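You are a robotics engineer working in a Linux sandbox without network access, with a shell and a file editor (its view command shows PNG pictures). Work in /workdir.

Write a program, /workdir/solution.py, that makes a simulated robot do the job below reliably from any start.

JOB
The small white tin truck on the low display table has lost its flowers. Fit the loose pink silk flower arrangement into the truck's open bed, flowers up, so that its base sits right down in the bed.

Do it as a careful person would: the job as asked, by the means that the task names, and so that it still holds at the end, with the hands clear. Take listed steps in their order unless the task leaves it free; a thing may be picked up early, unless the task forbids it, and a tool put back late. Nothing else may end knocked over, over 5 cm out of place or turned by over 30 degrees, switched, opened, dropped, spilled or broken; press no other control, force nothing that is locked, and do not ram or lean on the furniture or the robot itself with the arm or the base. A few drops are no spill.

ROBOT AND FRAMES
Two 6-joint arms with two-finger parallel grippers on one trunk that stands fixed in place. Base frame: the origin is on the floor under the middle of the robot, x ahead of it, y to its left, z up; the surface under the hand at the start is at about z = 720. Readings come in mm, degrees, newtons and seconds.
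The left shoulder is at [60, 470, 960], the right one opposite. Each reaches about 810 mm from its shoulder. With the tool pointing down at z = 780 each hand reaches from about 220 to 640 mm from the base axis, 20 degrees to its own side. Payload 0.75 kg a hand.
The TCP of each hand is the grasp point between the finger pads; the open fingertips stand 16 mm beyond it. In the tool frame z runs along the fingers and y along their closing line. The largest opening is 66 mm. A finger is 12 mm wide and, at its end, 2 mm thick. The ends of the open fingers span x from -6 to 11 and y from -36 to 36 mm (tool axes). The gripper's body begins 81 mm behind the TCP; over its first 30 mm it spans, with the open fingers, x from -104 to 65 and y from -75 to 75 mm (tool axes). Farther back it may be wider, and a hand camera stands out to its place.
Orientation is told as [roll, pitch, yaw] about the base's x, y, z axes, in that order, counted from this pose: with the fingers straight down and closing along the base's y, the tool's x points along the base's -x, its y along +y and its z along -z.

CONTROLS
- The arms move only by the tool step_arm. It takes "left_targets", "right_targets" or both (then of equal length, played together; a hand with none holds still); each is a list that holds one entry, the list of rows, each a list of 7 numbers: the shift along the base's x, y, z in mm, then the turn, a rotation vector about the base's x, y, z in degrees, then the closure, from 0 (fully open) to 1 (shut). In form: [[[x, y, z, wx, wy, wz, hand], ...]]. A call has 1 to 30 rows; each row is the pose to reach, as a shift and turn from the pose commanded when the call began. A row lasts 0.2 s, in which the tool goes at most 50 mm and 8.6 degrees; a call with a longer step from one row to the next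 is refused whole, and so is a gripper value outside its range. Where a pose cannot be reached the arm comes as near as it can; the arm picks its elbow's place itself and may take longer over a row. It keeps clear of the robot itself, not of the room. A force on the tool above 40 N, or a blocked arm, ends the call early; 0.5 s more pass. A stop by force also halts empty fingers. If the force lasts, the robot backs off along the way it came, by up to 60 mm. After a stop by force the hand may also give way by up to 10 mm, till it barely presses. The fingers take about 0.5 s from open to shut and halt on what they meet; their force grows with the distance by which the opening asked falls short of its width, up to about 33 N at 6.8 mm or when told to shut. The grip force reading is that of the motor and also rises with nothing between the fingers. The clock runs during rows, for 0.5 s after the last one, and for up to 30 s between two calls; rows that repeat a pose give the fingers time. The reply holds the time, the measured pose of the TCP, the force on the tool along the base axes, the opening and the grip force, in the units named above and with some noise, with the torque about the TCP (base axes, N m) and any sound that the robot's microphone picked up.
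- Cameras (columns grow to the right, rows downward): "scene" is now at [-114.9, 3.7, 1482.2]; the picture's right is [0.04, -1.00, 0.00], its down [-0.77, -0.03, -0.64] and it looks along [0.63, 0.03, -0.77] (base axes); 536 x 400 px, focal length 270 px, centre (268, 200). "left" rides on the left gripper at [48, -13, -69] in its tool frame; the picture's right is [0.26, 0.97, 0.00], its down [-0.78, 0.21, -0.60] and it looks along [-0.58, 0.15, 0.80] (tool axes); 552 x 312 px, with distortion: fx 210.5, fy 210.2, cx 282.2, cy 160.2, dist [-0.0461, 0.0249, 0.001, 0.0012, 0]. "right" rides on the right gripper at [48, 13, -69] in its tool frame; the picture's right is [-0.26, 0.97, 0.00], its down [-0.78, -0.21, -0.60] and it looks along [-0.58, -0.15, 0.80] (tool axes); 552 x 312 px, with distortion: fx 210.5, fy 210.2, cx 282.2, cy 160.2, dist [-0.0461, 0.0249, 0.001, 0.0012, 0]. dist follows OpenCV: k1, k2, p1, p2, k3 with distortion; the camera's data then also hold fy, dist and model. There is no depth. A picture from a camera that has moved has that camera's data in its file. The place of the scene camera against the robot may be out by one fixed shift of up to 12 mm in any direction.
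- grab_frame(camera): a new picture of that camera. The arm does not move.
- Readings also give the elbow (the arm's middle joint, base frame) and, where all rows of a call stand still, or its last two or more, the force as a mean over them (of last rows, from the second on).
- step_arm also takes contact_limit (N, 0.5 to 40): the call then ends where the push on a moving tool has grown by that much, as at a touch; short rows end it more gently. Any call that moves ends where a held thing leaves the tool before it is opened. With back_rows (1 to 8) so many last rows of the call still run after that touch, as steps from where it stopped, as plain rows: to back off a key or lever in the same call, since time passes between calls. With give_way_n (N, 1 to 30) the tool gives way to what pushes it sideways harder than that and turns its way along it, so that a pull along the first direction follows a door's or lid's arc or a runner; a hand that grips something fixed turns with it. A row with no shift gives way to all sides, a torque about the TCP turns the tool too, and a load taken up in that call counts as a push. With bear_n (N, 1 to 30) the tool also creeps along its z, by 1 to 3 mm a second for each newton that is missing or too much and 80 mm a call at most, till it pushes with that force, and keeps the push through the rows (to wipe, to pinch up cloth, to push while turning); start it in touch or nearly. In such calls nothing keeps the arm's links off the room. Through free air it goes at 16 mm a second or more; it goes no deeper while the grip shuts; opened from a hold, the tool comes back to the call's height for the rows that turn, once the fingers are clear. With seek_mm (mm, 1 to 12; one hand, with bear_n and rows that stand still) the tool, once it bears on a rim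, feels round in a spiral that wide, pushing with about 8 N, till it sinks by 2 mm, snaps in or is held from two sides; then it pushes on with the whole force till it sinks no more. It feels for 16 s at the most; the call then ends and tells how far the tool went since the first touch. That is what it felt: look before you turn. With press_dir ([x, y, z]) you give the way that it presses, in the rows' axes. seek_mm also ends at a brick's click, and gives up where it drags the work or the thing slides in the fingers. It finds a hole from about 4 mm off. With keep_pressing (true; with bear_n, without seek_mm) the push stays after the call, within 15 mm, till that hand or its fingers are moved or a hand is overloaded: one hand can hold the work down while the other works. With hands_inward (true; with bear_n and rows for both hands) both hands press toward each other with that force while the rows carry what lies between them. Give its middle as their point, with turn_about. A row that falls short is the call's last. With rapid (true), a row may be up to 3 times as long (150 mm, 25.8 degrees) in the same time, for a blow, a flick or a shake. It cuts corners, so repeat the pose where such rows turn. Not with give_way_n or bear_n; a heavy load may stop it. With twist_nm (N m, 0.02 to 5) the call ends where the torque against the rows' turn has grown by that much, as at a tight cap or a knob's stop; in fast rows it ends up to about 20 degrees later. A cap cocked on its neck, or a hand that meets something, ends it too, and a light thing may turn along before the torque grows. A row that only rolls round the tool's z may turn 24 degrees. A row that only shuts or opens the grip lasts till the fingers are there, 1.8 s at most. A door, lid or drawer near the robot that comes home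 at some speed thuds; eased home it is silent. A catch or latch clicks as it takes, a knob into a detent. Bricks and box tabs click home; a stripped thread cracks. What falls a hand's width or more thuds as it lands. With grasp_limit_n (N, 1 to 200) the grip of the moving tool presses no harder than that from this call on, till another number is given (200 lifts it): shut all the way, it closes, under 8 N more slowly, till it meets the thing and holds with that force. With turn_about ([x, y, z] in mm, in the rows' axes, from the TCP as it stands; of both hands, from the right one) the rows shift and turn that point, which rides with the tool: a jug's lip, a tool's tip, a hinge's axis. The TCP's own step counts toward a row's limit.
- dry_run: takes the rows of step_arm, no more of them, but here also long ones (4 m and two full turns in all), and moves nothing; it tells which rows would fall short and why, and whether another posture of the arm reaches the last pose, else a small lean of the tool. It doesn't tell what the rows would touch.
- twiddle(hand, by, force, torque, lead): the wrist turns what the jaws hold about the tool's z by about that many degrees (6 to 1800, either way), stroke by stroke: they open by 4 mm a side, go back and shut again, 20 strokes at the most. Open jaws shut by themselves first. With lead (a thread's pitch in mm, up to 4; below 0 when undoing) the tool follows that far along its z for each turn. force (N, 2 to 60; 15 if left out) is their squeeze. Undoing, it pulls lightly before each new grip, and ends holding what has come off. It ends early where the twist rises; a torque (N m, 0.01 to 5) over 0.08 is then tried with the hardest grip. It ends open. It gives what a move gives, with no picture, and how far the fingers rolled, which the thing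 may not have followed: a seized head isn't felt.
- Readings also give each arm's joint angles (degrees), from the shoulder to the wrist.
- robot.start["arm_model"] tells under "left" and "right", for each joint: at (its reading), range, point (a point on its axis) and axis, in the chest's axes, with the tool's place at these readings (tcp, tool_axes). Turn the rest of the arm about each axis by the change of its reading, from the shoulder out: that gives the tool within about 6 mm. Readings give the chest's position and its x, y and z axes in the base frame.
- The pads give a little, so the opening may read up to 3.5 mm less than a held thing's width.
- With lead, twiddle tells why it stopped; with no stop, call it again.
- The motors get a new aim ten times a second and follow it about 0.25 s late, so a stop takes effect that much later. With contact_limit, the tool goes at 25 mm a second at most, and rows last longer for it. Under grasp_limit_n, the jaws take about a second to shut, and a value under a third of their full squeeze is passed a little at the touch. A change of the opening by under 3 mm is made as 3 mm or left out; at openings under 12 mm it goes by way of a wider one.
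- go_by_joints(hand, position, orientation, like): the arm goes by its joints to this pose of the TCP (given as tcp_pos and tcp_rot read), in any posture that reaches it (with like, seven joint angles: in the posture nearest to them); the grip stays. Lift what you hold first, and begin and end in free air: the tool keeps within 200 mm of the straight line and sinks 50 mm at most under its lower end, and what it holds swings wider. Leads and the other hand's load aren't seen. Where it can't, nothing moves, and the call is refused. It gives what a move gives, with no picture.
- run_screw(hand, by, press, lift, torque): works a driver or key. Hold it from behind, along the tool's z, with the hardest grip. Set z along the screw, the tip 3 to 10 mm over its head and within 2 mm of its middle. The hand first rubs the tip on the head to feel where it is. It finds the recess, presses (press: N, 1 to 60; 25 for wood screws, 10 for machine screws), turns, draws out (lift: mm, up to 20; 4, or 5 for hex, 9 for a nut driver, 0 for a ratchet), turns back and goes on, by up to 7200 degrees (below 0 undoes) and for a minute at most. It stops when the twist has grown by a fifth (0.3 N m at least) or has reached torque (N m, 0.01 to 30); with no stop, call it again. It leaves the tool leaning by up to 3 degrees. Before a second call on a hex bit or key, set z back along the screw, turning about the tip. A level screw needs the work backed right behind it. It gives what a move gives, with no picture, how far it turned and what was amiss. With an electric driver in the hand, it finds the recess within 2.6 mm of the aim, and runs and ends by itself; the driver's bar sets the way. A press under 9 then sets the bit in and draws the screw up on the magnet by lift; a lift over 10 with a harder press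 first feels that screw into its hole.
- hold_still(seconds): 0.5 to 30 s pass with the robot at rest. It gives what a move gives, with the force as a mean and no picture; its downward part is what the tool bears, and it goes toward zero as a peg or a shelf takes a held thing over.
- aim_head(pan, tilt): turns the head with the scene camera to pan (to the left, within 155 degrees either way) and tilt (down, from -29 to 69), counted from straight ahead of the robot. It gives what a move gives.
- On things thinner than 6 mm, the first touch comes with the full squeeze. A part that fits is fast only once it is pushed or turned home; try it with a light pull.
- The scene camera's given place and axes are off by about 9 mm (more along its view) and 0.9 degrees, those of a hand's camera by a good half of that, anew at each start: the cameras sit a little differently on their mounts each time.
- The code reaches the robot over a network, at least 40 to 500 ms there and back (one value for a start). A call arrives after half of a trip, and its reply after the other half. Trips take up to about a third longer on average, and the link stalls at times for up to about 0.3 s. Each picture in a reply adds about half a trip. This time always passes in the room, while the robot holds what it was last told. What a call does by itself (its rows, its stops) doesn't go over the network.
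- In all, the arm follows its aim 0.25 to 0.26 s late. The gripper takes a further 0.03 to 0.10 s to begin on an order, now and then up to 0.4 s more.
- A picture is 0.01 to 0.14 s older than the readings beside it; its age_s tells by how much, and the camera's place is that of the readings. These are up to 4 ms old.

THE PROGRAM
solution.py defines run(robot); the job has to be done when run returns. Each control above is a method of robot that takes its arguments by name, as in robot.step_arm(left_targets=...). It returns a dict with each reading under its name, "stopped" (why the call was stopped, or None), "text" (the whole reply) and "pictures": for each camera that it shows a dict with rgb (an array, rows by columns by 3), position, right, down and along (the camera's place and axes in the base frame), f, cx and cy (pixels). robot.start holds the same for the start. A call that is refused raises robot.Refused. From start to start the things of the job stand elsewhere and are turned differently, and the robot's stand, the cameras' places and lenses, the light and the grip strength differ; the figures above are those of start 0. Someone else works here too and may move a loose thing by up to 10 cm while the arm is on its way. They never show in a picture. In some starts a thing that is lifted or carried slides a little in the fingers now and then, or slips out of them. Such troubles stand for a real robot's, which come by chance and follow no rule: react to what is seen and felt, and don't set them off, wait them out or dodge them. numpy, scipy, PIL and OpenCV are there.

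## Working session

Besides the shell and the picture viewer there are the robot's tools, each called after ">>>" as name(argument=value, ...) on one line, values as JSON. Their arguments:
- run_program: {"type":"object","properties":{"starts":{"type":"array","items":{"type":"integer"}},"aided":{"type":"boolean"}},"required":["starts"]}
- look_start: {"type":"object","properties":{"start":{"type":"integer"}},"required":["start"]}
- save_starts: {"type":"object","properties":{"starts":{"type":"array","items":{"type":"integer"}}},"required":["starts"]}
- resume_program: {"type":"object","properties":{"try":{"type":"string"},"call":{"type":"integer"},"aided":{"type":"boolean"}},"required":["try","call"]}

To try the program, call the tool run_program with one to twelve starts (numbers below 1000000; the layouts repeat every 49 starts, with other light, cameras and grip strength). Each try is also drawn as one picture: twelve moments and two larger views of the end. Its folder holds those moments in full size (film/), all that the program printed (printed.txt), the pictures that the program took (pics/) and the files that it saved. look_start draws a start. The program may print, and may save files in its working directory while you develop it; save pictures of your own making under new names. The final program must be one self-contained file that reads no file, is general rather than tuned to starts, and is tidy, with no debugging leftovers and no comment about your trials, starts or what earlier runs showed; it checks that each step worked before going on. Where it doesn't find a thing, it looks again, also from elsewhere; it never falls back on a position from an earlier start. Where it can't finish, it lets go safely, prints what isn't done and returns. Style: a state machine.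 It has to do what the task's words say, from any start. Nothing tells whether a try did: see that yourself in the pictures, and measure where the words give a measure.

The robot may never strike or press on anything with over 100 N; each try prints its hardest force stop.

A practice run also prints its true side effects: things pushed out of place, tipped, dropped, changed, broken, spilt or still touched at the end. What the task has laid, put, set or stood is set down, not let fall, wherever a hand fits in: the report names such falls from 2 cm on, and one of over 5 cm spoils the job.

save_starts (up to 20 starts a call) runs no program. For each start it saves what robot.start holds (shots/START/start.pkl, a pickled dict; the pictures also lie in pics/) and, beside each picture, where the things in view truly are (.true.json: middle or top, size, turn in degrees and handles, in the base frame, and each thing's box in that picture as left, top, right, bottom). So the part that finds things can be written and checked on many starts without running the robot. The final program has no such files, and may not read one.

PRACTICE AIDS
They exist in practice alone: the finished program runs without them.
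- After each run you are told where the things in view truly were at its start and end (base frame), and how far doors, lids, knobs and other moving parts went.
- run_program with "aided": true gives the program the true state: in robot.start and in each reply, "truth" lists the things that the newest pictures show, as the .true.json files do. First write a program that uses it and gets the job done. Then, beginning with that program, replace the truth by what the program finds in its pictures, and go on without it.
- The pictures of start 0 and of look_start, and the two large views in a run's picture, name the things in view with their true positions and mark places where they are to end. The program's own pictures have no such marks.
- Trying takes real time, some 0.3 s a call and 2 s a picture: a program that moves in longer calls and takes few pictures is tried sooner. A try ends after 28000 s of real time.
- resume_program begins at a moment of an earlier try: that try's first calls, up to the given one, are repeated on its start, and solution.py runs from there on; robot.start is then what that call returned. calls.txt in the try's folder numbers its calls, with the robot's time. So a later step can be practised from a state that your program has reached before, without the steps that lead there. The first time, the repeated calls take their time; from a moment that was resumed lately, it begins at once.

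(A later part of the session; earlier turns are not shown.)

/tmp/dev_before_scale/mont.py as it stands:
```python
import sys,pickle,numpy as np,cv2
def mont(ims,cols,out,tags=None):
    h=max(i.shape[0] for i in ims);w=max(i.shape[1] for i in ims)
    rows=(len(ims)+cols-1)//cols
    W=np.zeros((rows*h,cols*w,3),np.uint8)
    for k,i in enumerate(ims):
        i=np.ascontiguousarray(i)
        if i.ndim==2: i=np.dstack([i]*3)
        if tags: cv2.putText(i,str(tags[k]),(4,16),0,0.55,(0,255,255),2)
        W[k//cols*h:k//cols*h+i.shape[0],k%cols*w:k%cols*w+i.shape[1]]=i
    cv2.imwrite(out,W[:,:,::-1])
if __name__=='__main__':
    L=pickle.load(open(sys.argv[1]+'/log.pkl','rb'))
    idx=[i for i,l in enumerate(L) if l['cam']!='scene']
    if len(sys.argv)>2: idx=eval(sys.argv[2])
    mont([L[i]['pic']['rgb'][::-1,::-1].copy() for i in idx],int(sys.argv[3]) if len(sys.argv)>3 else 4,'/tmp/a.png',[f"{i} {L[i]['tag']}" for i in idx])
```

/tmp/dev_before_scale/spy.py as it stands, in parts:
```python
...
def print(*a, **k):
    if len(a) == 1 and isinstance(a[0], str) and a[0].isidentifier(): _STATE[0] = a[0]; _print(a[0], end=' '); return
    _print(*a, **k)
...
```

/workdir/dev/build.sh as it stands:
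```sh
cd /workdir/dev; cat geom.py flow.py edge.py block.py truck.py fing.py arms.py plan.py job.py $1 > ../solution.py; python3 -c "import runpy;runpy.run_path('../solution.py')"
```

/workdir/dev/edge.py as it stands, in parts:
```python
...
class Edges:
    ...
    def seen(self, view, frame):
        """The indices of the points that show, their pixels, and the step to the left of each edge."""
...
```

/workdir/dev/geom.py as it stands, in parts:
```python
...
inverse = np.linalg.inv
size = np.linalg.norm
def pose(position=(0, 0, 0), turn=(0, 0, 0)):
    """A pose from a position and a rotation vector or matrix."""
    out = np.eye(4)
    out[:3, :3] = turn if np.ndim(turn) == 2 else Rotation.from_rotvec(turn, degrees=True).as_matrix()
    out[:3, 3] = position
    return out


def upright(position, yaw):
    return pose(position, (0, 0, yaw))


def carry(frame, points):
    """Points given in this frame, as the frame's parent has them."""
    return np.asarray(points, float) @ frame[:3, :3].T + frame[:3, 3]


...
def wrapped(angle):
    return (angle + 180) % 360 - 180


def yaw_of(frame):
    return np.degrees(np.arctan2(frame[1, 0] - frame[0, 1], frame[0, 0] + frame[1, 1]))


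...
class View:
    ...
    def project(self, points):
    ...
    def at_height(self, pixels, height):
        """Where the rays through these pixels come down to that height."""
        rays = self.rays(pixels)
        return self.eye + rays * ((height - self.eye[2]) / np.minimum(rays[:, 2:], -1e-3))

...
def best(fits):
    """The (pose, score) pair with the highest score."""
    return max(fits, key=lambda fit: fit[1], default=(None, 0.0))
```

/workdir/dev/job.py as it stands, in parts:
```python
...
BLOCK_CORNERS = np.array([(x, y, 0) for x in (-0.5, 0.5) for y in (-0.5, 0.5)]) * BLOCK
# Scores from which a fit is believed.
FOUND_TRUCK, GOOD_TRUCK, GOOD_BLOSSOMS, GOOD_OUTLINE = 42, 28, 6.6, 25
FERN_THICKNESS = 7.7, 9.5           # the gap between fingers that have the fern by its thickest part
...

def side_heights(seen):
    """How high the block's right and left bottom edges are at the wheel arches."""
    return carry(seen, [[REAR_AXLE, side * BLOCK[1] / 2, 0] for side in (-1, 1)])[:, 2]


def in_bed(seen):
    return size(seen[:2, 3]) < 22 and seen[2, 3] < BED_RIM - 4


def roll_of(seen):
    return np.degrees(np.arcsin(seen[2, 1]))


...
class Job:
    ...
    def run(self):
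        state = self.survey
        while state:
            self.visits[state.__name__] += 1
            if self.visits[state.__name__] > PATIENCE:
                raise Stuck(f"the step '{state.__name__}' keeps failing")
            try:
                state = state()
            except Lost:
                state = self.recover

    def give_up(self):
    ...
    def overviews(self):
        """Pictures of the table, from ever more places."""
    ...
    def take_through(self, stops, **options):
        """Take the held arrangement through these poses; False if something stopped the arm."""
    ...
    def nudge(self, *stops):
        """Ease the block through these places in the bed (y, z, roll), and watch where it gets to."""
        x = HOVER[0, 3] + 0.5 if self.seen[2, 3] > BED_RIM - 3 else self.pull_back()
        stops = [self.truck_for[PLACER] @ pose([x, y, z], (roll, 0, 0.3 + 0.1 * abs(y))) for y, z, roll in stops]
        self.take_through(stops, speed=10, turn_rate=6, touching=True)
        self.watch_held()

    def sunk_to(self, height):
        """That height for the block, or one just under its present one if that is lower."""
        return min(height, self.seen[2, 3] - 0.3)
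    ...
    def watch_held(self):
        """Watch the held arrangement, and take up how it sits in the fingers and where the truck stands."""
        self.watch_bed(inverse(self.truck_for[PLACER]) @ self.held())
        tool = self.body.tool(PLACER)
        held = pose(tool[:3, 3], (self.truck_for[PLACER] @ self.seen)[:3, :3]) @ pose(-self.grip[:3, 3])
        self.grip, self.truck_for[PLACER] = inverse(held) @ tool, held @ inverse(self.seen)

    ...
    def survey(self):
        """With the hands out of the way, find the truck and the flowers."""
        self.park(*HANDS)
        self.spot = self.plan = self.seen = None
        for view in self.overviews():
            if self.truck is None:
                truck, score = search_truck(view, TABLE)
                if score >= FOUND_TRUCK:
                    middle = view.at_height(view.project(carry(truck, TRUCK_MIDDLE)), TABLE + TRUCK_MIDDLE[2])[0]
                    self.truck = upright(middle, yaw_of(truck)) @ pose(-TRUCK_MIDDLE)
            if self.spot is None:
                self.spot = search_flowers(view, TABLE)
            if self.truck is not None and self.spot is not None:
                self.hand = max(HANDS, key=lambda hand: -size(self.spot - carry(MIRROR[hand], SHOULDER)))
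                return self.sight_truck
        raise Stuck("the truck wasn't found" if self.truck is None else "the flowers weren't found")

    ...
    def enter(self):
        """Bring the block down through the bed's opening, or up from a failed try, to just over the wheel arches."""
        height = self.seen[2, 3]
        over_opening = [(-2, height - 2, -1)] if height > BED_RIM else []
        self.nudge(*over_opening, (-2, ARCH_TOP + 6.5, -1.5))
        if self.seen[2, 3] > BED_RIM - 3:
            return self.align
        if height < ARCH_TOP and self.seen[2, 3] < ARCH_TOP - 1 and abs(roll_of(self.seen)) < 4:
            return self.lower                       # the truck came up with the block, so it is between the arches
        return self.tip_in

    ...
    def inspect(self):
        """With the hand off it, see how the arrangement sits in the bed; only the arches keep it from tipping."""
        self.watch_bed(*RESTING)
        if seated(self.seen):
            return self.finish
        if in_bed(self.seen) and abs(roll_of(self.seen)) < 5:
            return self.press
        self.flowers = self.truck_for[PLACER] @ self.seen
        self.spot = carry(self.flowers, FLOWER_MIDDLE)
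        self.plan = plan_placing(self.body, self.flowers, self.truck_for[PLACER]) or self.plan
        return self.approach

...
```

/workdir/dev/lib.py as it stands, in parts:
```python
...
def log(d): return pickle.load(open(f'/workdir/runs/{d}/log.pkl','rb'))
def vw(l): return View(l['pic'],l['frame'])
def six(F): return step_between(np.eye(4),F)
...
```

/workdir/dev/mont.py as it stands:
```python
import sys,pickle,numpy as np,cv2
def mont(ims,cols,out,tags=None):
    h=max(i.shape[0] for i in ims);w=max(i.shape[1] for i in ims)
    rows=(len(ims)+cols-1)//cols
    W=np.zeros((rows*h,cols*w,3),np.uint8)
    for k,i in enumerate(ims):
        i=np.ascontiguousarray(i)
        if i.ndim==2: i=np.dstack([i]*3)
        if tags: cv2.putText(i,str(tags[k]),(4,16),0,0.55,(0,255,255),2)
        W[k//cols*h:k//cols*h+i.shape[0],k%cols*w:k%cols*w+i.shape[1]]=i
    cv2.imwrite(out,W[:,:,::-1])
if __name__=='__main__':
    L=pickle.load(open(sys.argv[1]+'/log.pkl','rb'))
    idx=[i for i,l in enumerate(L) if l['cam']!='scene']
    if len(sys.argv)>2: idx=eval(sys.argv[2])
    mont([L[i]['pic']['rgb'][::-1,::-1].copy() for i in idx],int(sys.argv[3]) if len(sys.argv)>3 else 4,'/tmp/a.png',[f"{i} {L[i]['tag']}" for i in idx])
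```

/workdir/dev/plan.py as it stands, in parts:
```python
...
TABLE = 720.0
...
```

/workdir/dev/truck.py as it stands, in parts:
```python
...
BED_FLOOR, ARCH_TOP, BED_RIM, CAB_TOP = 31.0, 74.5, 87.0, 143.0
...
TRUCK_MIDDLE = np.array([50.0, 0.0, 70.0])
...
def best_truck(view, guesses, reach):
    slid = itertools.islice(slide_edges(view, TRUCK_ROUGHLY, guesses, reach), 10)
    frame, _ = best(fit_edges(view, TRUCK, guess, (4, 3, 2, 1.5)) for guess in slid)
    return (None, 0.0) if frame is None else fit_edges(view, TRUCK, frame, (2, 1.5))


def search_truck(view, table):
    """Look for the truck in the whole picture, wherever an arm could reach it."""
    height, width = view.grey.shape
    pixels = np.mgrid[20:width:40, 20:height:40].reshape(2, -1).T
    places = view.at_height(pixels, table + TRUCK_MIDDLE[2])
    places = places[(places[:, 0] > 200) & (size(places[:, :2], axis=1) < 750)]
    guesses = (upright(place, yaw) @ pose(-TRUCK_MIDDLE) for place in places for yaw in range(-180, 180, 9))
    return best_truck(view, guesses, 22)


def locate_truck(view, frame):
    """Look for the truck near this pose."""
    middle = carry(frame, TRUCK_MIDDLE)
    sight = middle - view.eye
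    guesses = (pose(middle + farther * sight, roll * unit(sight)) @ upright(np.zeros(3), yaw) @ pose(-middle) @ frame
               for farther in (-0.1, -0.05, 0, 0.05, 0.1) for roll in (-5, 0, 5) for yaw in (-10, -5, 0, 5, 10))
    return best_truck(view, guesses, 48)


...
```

```bash
cd /workdir; cat runs/059_start159/trace.txt | cut -c1-260; echo; cat runs/059_start145/trace.txt; echo; python3 dev/summ.py 059
```

```text
survey@0 #0s true [-113 -238 0] y108 t0 B[467 100 751 0] 
sight_truck@6 #1l #2r 
look@17 #3r F7.9 true [-100 -187 0] y107 t0 B[467 100 751 0] 
choose@20 right False -19 10 
approach@20 #4r H13.4 true [-100 -187 0] y107 t0 B[467 100 751 0] 
grasp@23 gap 8.5 
stage@28 g8.1> 
look@39 #5r F15.4 true [-98 -190 0] y-13 t0 B[467 100 751 0] 
choose@44 left True -19 20 
look@47 #6l F16.3 true [-98 -190 0] y-13 t0 B[467 100 751 0] 
choose@50 left True -19 20 
approach@54 #7l H12.7 true [-98 -190 0] y-13 t0 B[467 100 751 0] 
grasp@56 gap 8.3 
lift@62 gap 8.3 
carry_over@63 gap 8.3 
align@66 #8r T105 H12.3 [-14.9 -10.2 133.0 -2.3 -1.2 -0.1] RL[134 131] true [-14 -10 132] B[467 100 0] g8.3 
    e[0 -1 -0] fz-3 #9r T117 H16.1 [0.8 -2.3 98.0 -0.3 0.3 0.4] RL[98 98] true [1 -2 97] B[467 100 0] g8.3 
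    
enter@73 >-2,81,-1.5 e[0 -3 5] fz15 #10r T106 H14.0 [-2.7 -1.4 83.6 -0.1 4.4 0.2] RL[84 84] true [-2 -2 82] B[462 100 0] g8.3 
    
tip_in@78 >-6,73,-4.3 e[1 1 15] fz8 #11r T109 H13.6 [-3.8 -2.2 88.4 -1.9 1.5 -0.3] RL[90 87] true [-3 -1 87] B[468 100 0] g8.5 
    >-6,72,-4.3 e[5 -1 11] fz22 #12r T102 H17.3 [-4.1 -3.1 86.7 -2.0 3.1 -0.1] RL[88 86] true [-25 -1 84] B[500 100 0] g8.7 
    
enter@89 >-2,81,-1.5 e[-1 -1 -2] fz12 #13r T75 H17.0 [-5.1 -1.5 83.9 -0.4 5.5 -0.9] RL[85 84] true [-40 -1 82] B[513 100 0] g8.7 
    
tip_in@94 >-6,73,-4.3 e[2 1 11] fz7 #14r T67 H17.4 [-7.7 -4.4 88.5 -2.8 1.5 -2.4] RL[90 87] true [-46 -3 83] B[513 100 0] g9.0 
    >-6,72,-4.3 e[-6 2 -16] fz6 #15r T-16 #16r T-11 #17r T-10 #18r T-18 #19r T-11 UNSEEN true [476 104 845] y9 t27 g8.3 
recover@129 g8.3> 
survey@144 #20s true [432 -147 793] y-14 t0 
sight_truck@148 #21l #22l #23l #24r #25r #26r 
survey@173 #27s true [432 -147 793] y-14 t0 
sight_truck@177 #28l #29l [STOP: stopped in row 4 (left hand): the force on the tool passed its limit at 40 N (the readings] #30l #31r #32r #33r 
look@206 #34r F12.7 true [432 -147 793] y-14 t0 
choose@209 


survey@0 #0s #1s #2s #3s #4l #5r 
145 S6 B 
150 S T l a g8.7 st l l a g8.4 ^ A2 E t n2 W3(67/-1/0) LOW4(31/-1/-1) I1(30/-0/-1) OK B (4, 7, -2)
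151 S T l a g8.4 st l l a g8.2 ^ A3 E t n W2(69/-1/-6) LOW I1(69/-1/-6) P1(68/0/-4) I1(68/0/-4) P1(34/1/-0) I1(33/0/0) OK B (13, 4, -1)
152 S T l a g8.8 st REC S T l l a g21.4 a g8.5 ^ A2 E t n2 W2(68/-2/-6) LOW I1(71/-2/-8) P3(34/0/-0) I1(35/0/-0) OK B (-2, 3, -1)
153 S T l a g8.5 st l l a g8.4 ^ A2 E t n W2(68/-0/-0) LOW1(65/1/-1) I1(32/-0/0) OK B (4, 1, 0)
154 S T l a g8.4 st l l a g8.4 ^ A2 E t n2 W1(75/1/-0) E t E A3 E t n W2(74/0/-1) E t n2 W2(76/0/-6) E t n W2(66/0/-0) LOW1(65/-1/-1) I1(66/0/-1) P1(29/-1/-1) I1(30/-0/-1) OK B (4, 13, -2)
155 S T l a g8.7 st l l a g8.5 ^ A3 E t n3 W2(68/-1/-1) LOW3(53/1/-1) I1(32/-0/0) OK B (10, 8, -2)
156 S T l a g8.4 st l l a g8.4 ^ A2 E t n W2(71/-1/-0) E t n W2(61/0/-1) LOW3(46/0/-0) I1(32/0/-0) OK B (7, 11, -3)
157 S T l a g22.4 a g8.4 st l l a g8.7 ^ A2 E A2 E t n W3(67/-1/-3) LOW3(54/-0/-1) I1(56/1/-2) P2(29/-1/-1)!F I1(28/-2/-0) OK B (9, 3, -1)
158 S T l a g8.4 st l l a g8.4 ^ A2 E A2 E t n3 W2(68/0/-0) LOW4(36/0/0) I1(34/-0/1) OK B (5, 6, -1)
159 S T l a g8.5 st l l a g8.3 ^ A2 E t E t? REC S T S T!F l B (46, 0, 0)
194 S3 T l a g21.3 a g8.2 ^ A4 E t n2 W3(66/-0/-0) LOW3(36/-1/-5) I1(32/0/-0) OK B (1, 10, 0)
```

View /workdir/runs/059_start159/film.png

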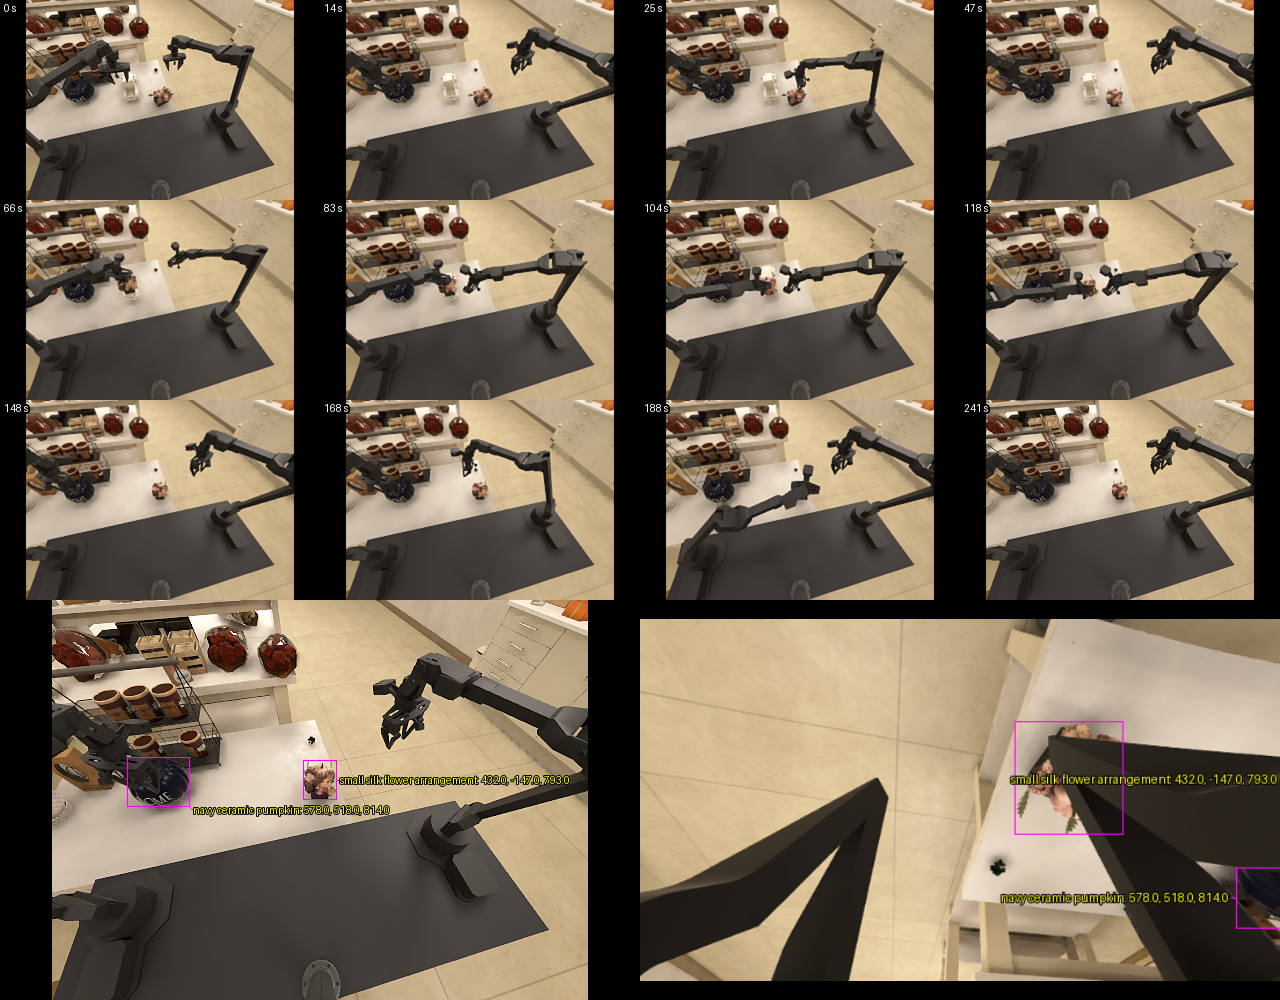

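```bash
cd /workdir/dev; python3 - <<'E'
import sys; sys.path.insert(0,'/workdir/dev')
from lib import *
from mont import mont
L=log('059_start159')
idx=range(9,17)
mont([cv2.resize(L[i]['pic']['rgb'][::-1,::-1][40:,130:420],None,fx=1.5,fy=1.5) for i in idx],4,'/tmp/a.png',list(idx))
for i in range(8,15): 
    T=L[i+1]['job']['truck_for']['right']; print(i,six(inverse(L[9]['job']['truck_for']['right'])@T).round(1), L[i]['truth'].get('T',{}).get('tilt'))
E
```

```text
8 [ 0.  0.  0. -0. -0. -0.] 0
9 [-0.2  0.3 -0.6 -0.  -0.   0.1] 0
10 [-5.2 -0.1  0.   0.2 -0.2 -0. ] 0
11 [ 1.2  0.3 -1.  -0.1 -0.1  0.1] 0
12 [39.2  0.5  0.6 -0.1 -9.8 -0. ] 11
13 [ 55.2  -0.2   2.7  -0.2 -16.5  -0.1] 16
14 [ 55.6   0.7   2.9   0.  -17.6   0. ] 17
```

View /tmp/a.png

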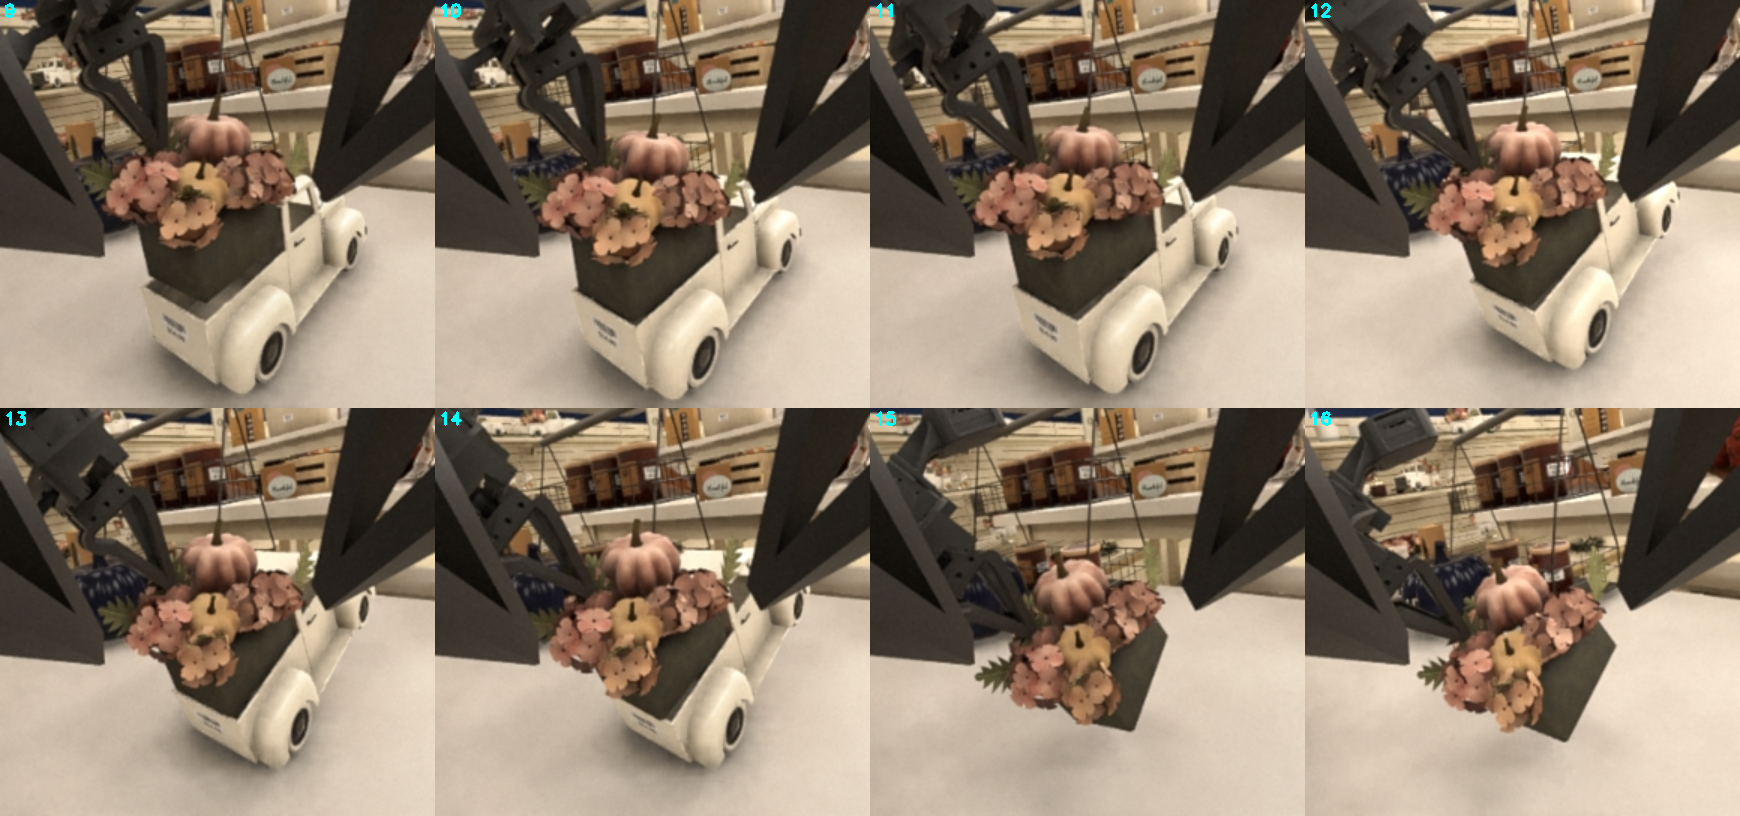

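```bash
cd /workdir/dev; cat > trim.py <<'E'
import sys,glob; sys.path.insert(0,'/workdir/dev')
from lib import *
R=[];TT=[]
for d in sorted(glob.glob('/workdir/runs/0[45]*_start*')):
    n=d.split('/')[-1]
    try: L=log(n)
    except Exception: continue
    S=[(i,l) for i,l in enumerate(L) if 'seen' in l]
    for k,(i,l) in enumerate(S):
        t=l['truth'].get('T',{}).get('tilt',0)
        if t>1: TT.append((n,i,l['tag'],t))
        if l['tag'] in ('enter','tip_in','lean','wedge','lower'):
            c=carry(l['seen'],BLOCK_CORNERS)[:,2]
            nx=S[k+1][1] if k+1<len(S) else l
            R.append((c.max(),n,i,l['tag'],six(l['seen']).round(1),nx['tag'],carry(nx['seen'],BLOCK_CORNERS)[:,2].max().round(1)))
print(TT)
for tag in ('enter','tip_in','lean','wedge','lower'):
    print(tag,np.histogram([r[0] for r in R if r[3]==tag],[0,78,80,81,82,83,84,85,86,87,88,90,200])[0])
for r in sorted(R,key=lambda r:-r[0]):
    if r[0]>83.5: print('%.1f'%r[0],*r[1:])
E
python3 trim.py
```

```text
[('042_start44', 24, 'enter', 3), ('043_start100', 28, 'enter', 2), ('057_start140', 18, 'enter', 2), ('059_start159', 12, 'tip_in', 11), ('059_start159', 13, 'enter', 16), ('059_start159', 14, 'tip_in', 17)]
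enter [18 38 15  8  3  7  2  1  3  8  8  1]
tip_in [76 18  2  4  2  0  0  0  0  1  4  3]
lean [101  35   5   5   1   0   0   0   0   0   0   0]
wedge [174   0   0   1   0   0   0   0   0   0   0   0]
lower [158   0   0   0   0   0   0   0   0   0   0   0]
95.4 046_start124 13 enter [-2.3  1.4 94.6  0.3  0.7  0.7] align 88.6
91.6 059_start159 14 tip_in [-7.7 -4.4 88.5 -2.8  1.5 -2.4] tip_in 91.6
91.0 059_start159 11 tip_in [-3.8 -2.2 88.4 -1.9  1.5 -0.3] tip_in 90.9
90.9 059_start159 12 tip_in [-4.1 -3.1 86.7 -2.   3.1 -0.1] enter 89.3
89.5 043_start100 11 tip_in [-3.6 -1.5 85.2 -1.7  3.5 -0.7] enter 89.0
89.5 059_start154 18 enter [ 0.3 -9.4 86.8 -4.   0.2  0.1] align 89.1
89.5 059_start158 10 enter [-2.9 -1.6 86.  -0.9  3.2  1.6] align 88.2
89.3 059_start159 13 enter [-5.1 -1.5 83.9 -0.4  5.5 -0.9] tip_in 91.6
89.1 043_start102 19 enter [ 0.9 -2.5 87.5 -1.9 -0.4  1.1] align 88.8
89.1 059_start154 17 tip_in [-0.1 -9.3 84.8 -6.5  0.2  0.7] enter 89.5
89.0 043_start100 12 enter [-3.9 -2.4 88.  -1.3  0.2 -0.7] align 88.9
88.9 044_start130 23 tip_in [-1.5 -8.1 84.4 -6.1  0.6  1.5] tip_in 88.4
88.8 044_start128 13 enter [-13.4   1.   88.5  -0.4   0.    2.6] align 88.6
88.4 044_start130 24 tip_in [  0.4 -11.6  84.5  -6.1  -0.   -1.9] enter 88.3
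88.3 044_start130 25 enter [ -0.7 -11.3  85.   -5.1  -0.   -0.5] align 88.0
88.0 043_start101 19 enter [-0.8 -5.9 84.7 -4.3  0.6  1.5] align 88.3
88.0 044_start128 10 enter [ 0.2 -4.2 85.7 -3.6  0.   0.6] align 88.1
88.0 043_start103 10 enter [-1.9 -0.8 84.8 -0.4  3.1  1. ] align 88.3
87.9 043_start100 18 enter [-2.8 -0.4 87.1 -0.6  0.5 -0.4] align 88.1
87.7 059_start159 10 enter [-2.7 -1.4 83.6 -0.1  4.4  0.2] tip_in 91.0
87.3 042_start1 14 enter [ 1.4 -4.1 85.5 -2.8 -0.1  0.6] align 87.8
87.3 044_start116 10 enter [ 1.4 -2.6 84.9 -3.1 -0.4  1. ] align 88.3
87.3 059_start157 11 enter [-0.8 -2.5 85.7 -2.4 -0.1  1.6] align 87.6
87.2 042_start6 11 enter [ 0.9 -2.6 85.4 -2.8  0.   1.2] align 87.3
87.1 059_start154 16 tip_in [ 1.7 -5.7 83.5 -5.2 -0.3  1.1] tip_in 89.1
86.9 043_start98 19 enter [ 3.2  0.3 84.5 -2.6 -0.9  1.2] align 86.7
86.9 041_start6 12 enter [-0.3 -2.7 85.  -2.9  0.1  0.8] align 87.5
86.9 043_start100 10 enter [-2.8  0.2 82.8 -0.1  4.3  0.9] tip_in 89.5
85.7 059_start154 33 enter [-2.4 -1.7 83.6 -2.3  0.6  0.6] tip_in 73.2
84.8 042_start13 14 enter [ 1.8 -2.  83.5 -1.7 -0.3  0.6] tip_in 77.2
84.5 043_start98 28 enter [-0.1 -2.2 83.7 -0.9 -0.3  0.2] tip_in 76.7
84.0 044_start129 16 enter [-2.5 -2.7 83.1 -1.3 -0.1  0.4] tip_in 74.0
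83.9 059_start151 11 enter [-0.5 -1.3 81.9 -2.3  0.6  0.8] tip_in 79.1
83.8 042_start13 11 enter [-0.9 -1.9 82.7 -1.6  0.1  0.2] tip_in 79.5
83.7 041_start44 30 enter [ 0.6 -2.6 82.4 -1.8  0.1  0.9] tip_in 71.9
83.6 044_start116 14 enter [ 1.  -1.1 82.4 -1.5 -0.3  0.8] tip_in 77.7
```

```bash
cd /workdir/dev; python3 - <<'E'
s=open('job.py').read()
s=s.replace('''def side_heights(seen):''','''class Caught(Exception):
    """The block is caught on the bed's rim, where a push would tip the truck."""


def side_heights(seen):''',1)
s=s.replace('''def roll_of(seen):''','''def on_rim(seen):
    return carry(seen, BLOCK_CORNERS)[:, 2].max() > BED_RIM - 1.5


def roll_of(seen):''',1)
s=s.replace('''            except Lost:
                state = self.recover
''','''            except Caught:
                state = self.align
            except Lost:
                state = self.recover
''',1)
s=s.replace('''        self.take_through(stops, speed=10, turn_rate=6, touching=True)
        self.watch_held()
''','''        self.take_through(stops, speed=10, turn_rate=6, touching=True)
        self.watch_held()
        if on_rim(self.seen):
            raise Caught
''',1)
s=s.replace('''        if self.seen[2, 3] > BED_RIM - 3:
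            return self.align
''','',1)
s=s.replace("if in_bed(self.seen) and abs(roll_of(self.seen)) < 5:","if in_bed(self.seen) and not on_rim(self.seen) and abs(roll_of(self.seen)) < 5:",1)
open('job.py','w').write(s)
E
python3 - <<'E'
import sys; sys.path.insert(0,'/workdir/dev')
from lib import *
from mont import mont
for d in ('059_start145','059_start194','057_start145','058_start96'):
    L=log(d)
    for i,l in enumerate(L):
        if l['tag']!='survey': break
        v=vw(l); T,s=search_truck(v,720); print(d,i,l['cam'],round(s),None if T is None else six(T).round())
L=log('059_start145')
mont([l['pic']['rgb'] for l in L],3,'/tmp/a.png',list(range(6)))
E
```

```text
059_start145 0 scene 35 [246. 421. 723.   5.   2.  47.]
059_start145 1 scene 34 [257. 420. 720.   2.   0.  46.]
059_start145 2 scene 38 [260. 424. 703.   0.   1.  45.]
059_start145 3 scene 35 [265. 420. 711.   0.   1.  45.]
059_start145 4 left 10 [ 638. -436.  716.    6.   10.  113.]
059_start145 5 right 16 [ 454. -197.  750.   -6.  -16. -144.]
059_start194 0 scene 36 [253. 398. 701.   2.   1.  46.]
059_start194 1 scene 41 [249. 393. 698.   2.   3.  46.]
059_start194 2 scene 42 [258. 392. 699.   1.   3.  46.]
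057_start145 0 scene 34 [246. 421. 723.   5.   2.  47.]
057_start145 1 scene 48 [295. 448. 702.   3. -16.  44.]
058_start96 0 scene 41 [289. 429. 690.  -3.   1.  44.]
058_start96 1 scene 41 [283. 423. 698.   2.   2.  46.]
058_start96 2 scene 44 [291. 430. 685.  -5.   2.  44.]
```

View /tmp/a.png

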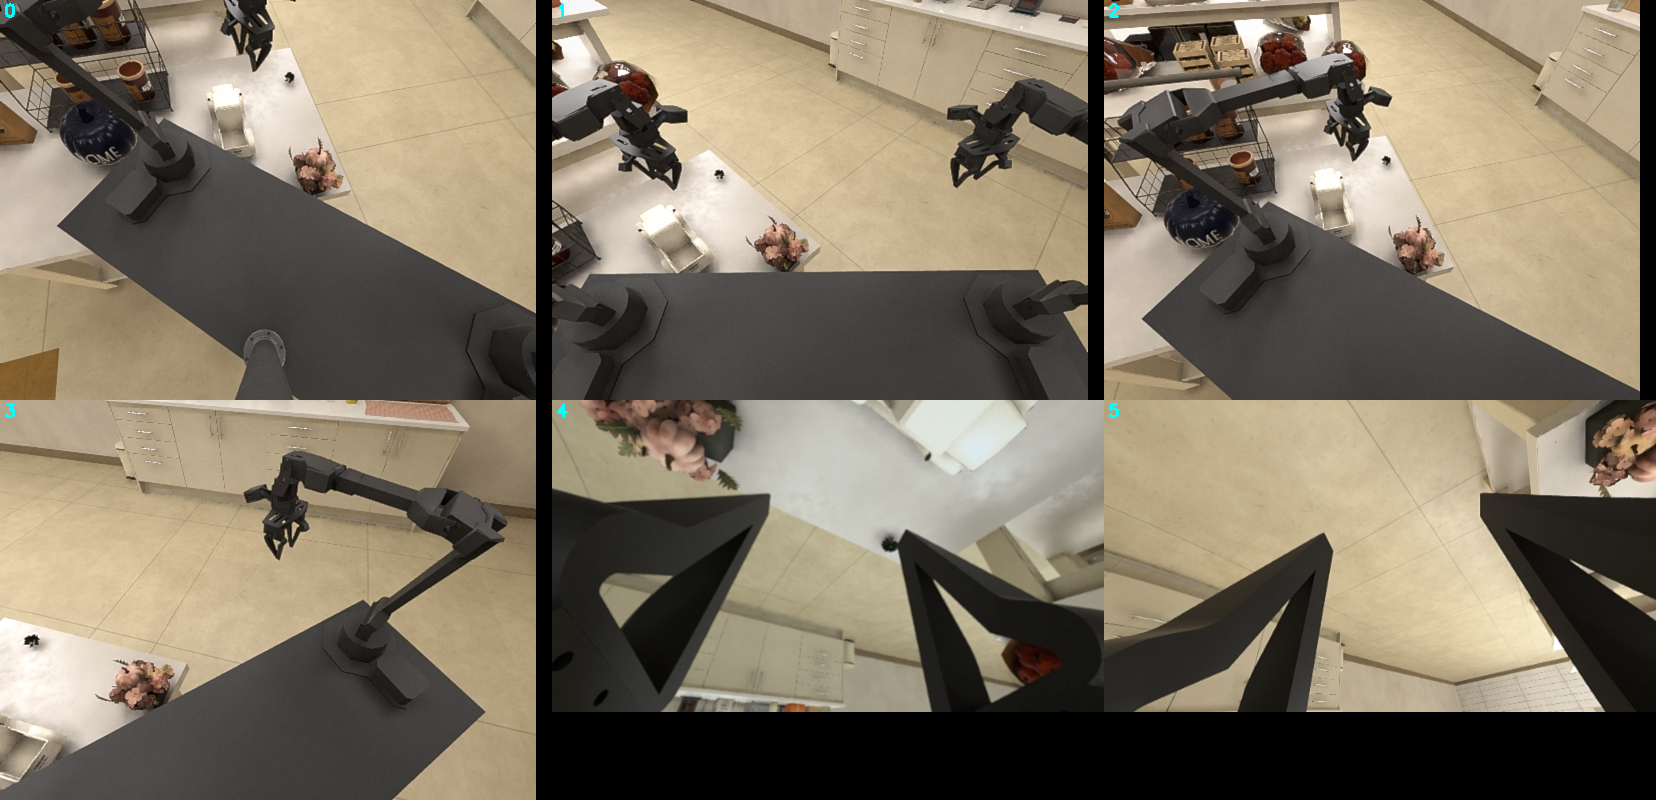

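```bash
cd /workdir/dev; cat > tsearch.py <<'E'
import sys,glob; sys.path.insert(0,'/workdir/dev')
from lib import *
from multiprocessing import Pool
def one(n):
    try: L=log(n)
    except Exception: return []
    out=[]
    for i,l in enumerate(L):
        if l['tag']!='survey': continue
        B=l['truth'].get('B') or next((x['truth']['B'] for x in L if 'B' in x['truth']),None)
        if B is None: continue
        v=vw(l); T,s=search_truck(v,720)
        if T is None: out.append((n,i,l['cam'],0,999,0)); continue
        middle = v.at_height(v.project(carry(T, TRUCK_MIDDLE)), TABLE + TRUCK_MIDDLE[2])[0]
        T=upright(middle,yaw_of(T))@pose(-TRUCK_MIDDLE)
        out.append((n,i,l['cam'],round(s),round(size(T[:2,3]-B['top'][:2])),round(wrapped(yaw_of(T)-B['yaw']))))
        if len(out)>3: break
    return out
if __name__=='__main__':
    runs=[d.split('/')[-1] for p in ('04[34]','05[79]') for d in sorted(glob.glob('/workdir/runs/%s_start*'%p))]
    with Pool(2) as P: R=sum(P.map(one,runs,1),[])
    ok=[r[3] for r in R if r[4]<60 and abs(r[5])<15]; print(len(ok),np.percentile(ok,[0,5,25,50,100]))
    for r in R:
        if r[3]<50 or r[4]>40 or abs(r[5])>8: print(r)
E
time python3 tsearch.py
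```

```text
70 [34.  35.5 55.  64.5 87. ]
('043_start114', 0, 'scene', 38, 62, -4)
('057_start133', 0, 'scene', 18, 833, 94)
('057_start145', 0, 'scene', 34, 19, 2)
('057_start145', 1, 'scene', 48, 33, -1)
('057_start145', 6, 'scene', 47, 33, -1)
('057_start145', 12, 'scene', 46, 33, -1)
('059_start145', 0, 'scene', 35, 19, 2)
('059_start145', 1, 'scene', 34, 17, 1)
('059_start145', 2, 'scene', 38, 16, 0)
('059_start145', 3, 'scene', 35, 12, 0)
('059_start159', 20, 'scene', 43, 361, 5)
('059_start159', 27, 'scene', 46, 360, 5)
('059_start194', 0, 'scene', 36, 24, 1)
('059_start194', 1, 'scene', 41, 30, 1)
('059_start194', 2, 'scene', 42, 25, 1)
real	1m4.623s
user	2m2.601s
sys	0m1.207s
```

```bash
cd /workdir/dev; python3 - <<'E'
s=open('truck.py').read()
old=s[s.index('def search_truck'):s.index('def locate_truck')]
new='''def search_truck(view, table):
    """Look for the truck in the whole picture, wherever an arm could reach it on the table."""
    height, width = view.grey.shape
    pixels = np.mgrid[20:width:40, 20:height:40].reshape(2, -1).T
    places = view.at_height(pixels, table + TRUCK_MIDDLE[2])
    places = places[(places[:, 0] > 200) & (size(places[:, :2], axis=1) < 750)]
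    guesses = (upright(place, yaw) @ pose(-TRUCK_MIDDLE) for place in places for yaw in range(-180, 180, 9))
    frame, score = best_truck(view, guesses, 22)
    if frame is None:
        return None, 0.0
    middle = view.at_height(view.project(carry(frame, TRUCK_MIDDLE)), table + TRUCK_MIDDLE[2])[0]
    return upright(middle, yaw_of(frame)) @ pose(-TRUCK_MIDDLE), score


'''
open('truck.py','w').write(s.replace(old,new))
s=open('job.py').read()
old=s[s.index('        for view in self.overviews():'):s.index('            if self.spot is None:\n                self.spot = search_flowers')]
new='''        candidates = []
        for view in self.overviews():
            if self.truck is None:
                candidates.append(search_truck(view, TABLE))
                truck, score = best(candidates)
                if score >= (PLAIN_TRUCK if len(candidates) < 3 else GOOD_TRUCK):
                    self.truck = truck
'''
s=s.replace(old,new).replace('FOUND_TRUCK, GOOD_TRUCK, GOOD_BLOSSOMS, GOOD_OUTLINE = 42,','PLAIN_TRUCK, GOOD_TRUCK, GOOD_BLOSSOMS, GOOD_OUTLINE = 48,')
open('job.py','w').write(s)
E
grep -n "FOUND_TRUCK\|PLAIN_TRUCK" *.py | grep -v "job_\|^t" ; sh build.sh spy.py; python3 mock.py 0 10 1 | tail -2
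```

```text
job.py:7:PLAIN_TRUCK, GOOD_TRUCK, GOOD_BLOSSOMS, GOOD_OUTLINE = 48, 28, 6.6, 25
job.py:238:                if score >= (PLAIN_TRUCK if len(candidates) < 3 else GOOD_TRUCK):
{'survey': 11, 'sight_truck': 11, 'look': 30, 'choose': 30, 'approach': 32, 'grasp': 32, 'stage': 10, 'lift': 12, 'carry_over': 10, 'align': 11, 'enter': 13, 'tip_in': 12, 'lean': 11, 'wedge': 11, 'lower': 10, 'inspect': 20, 'finish': 10, 'recover': 3, 'press': 8}
```

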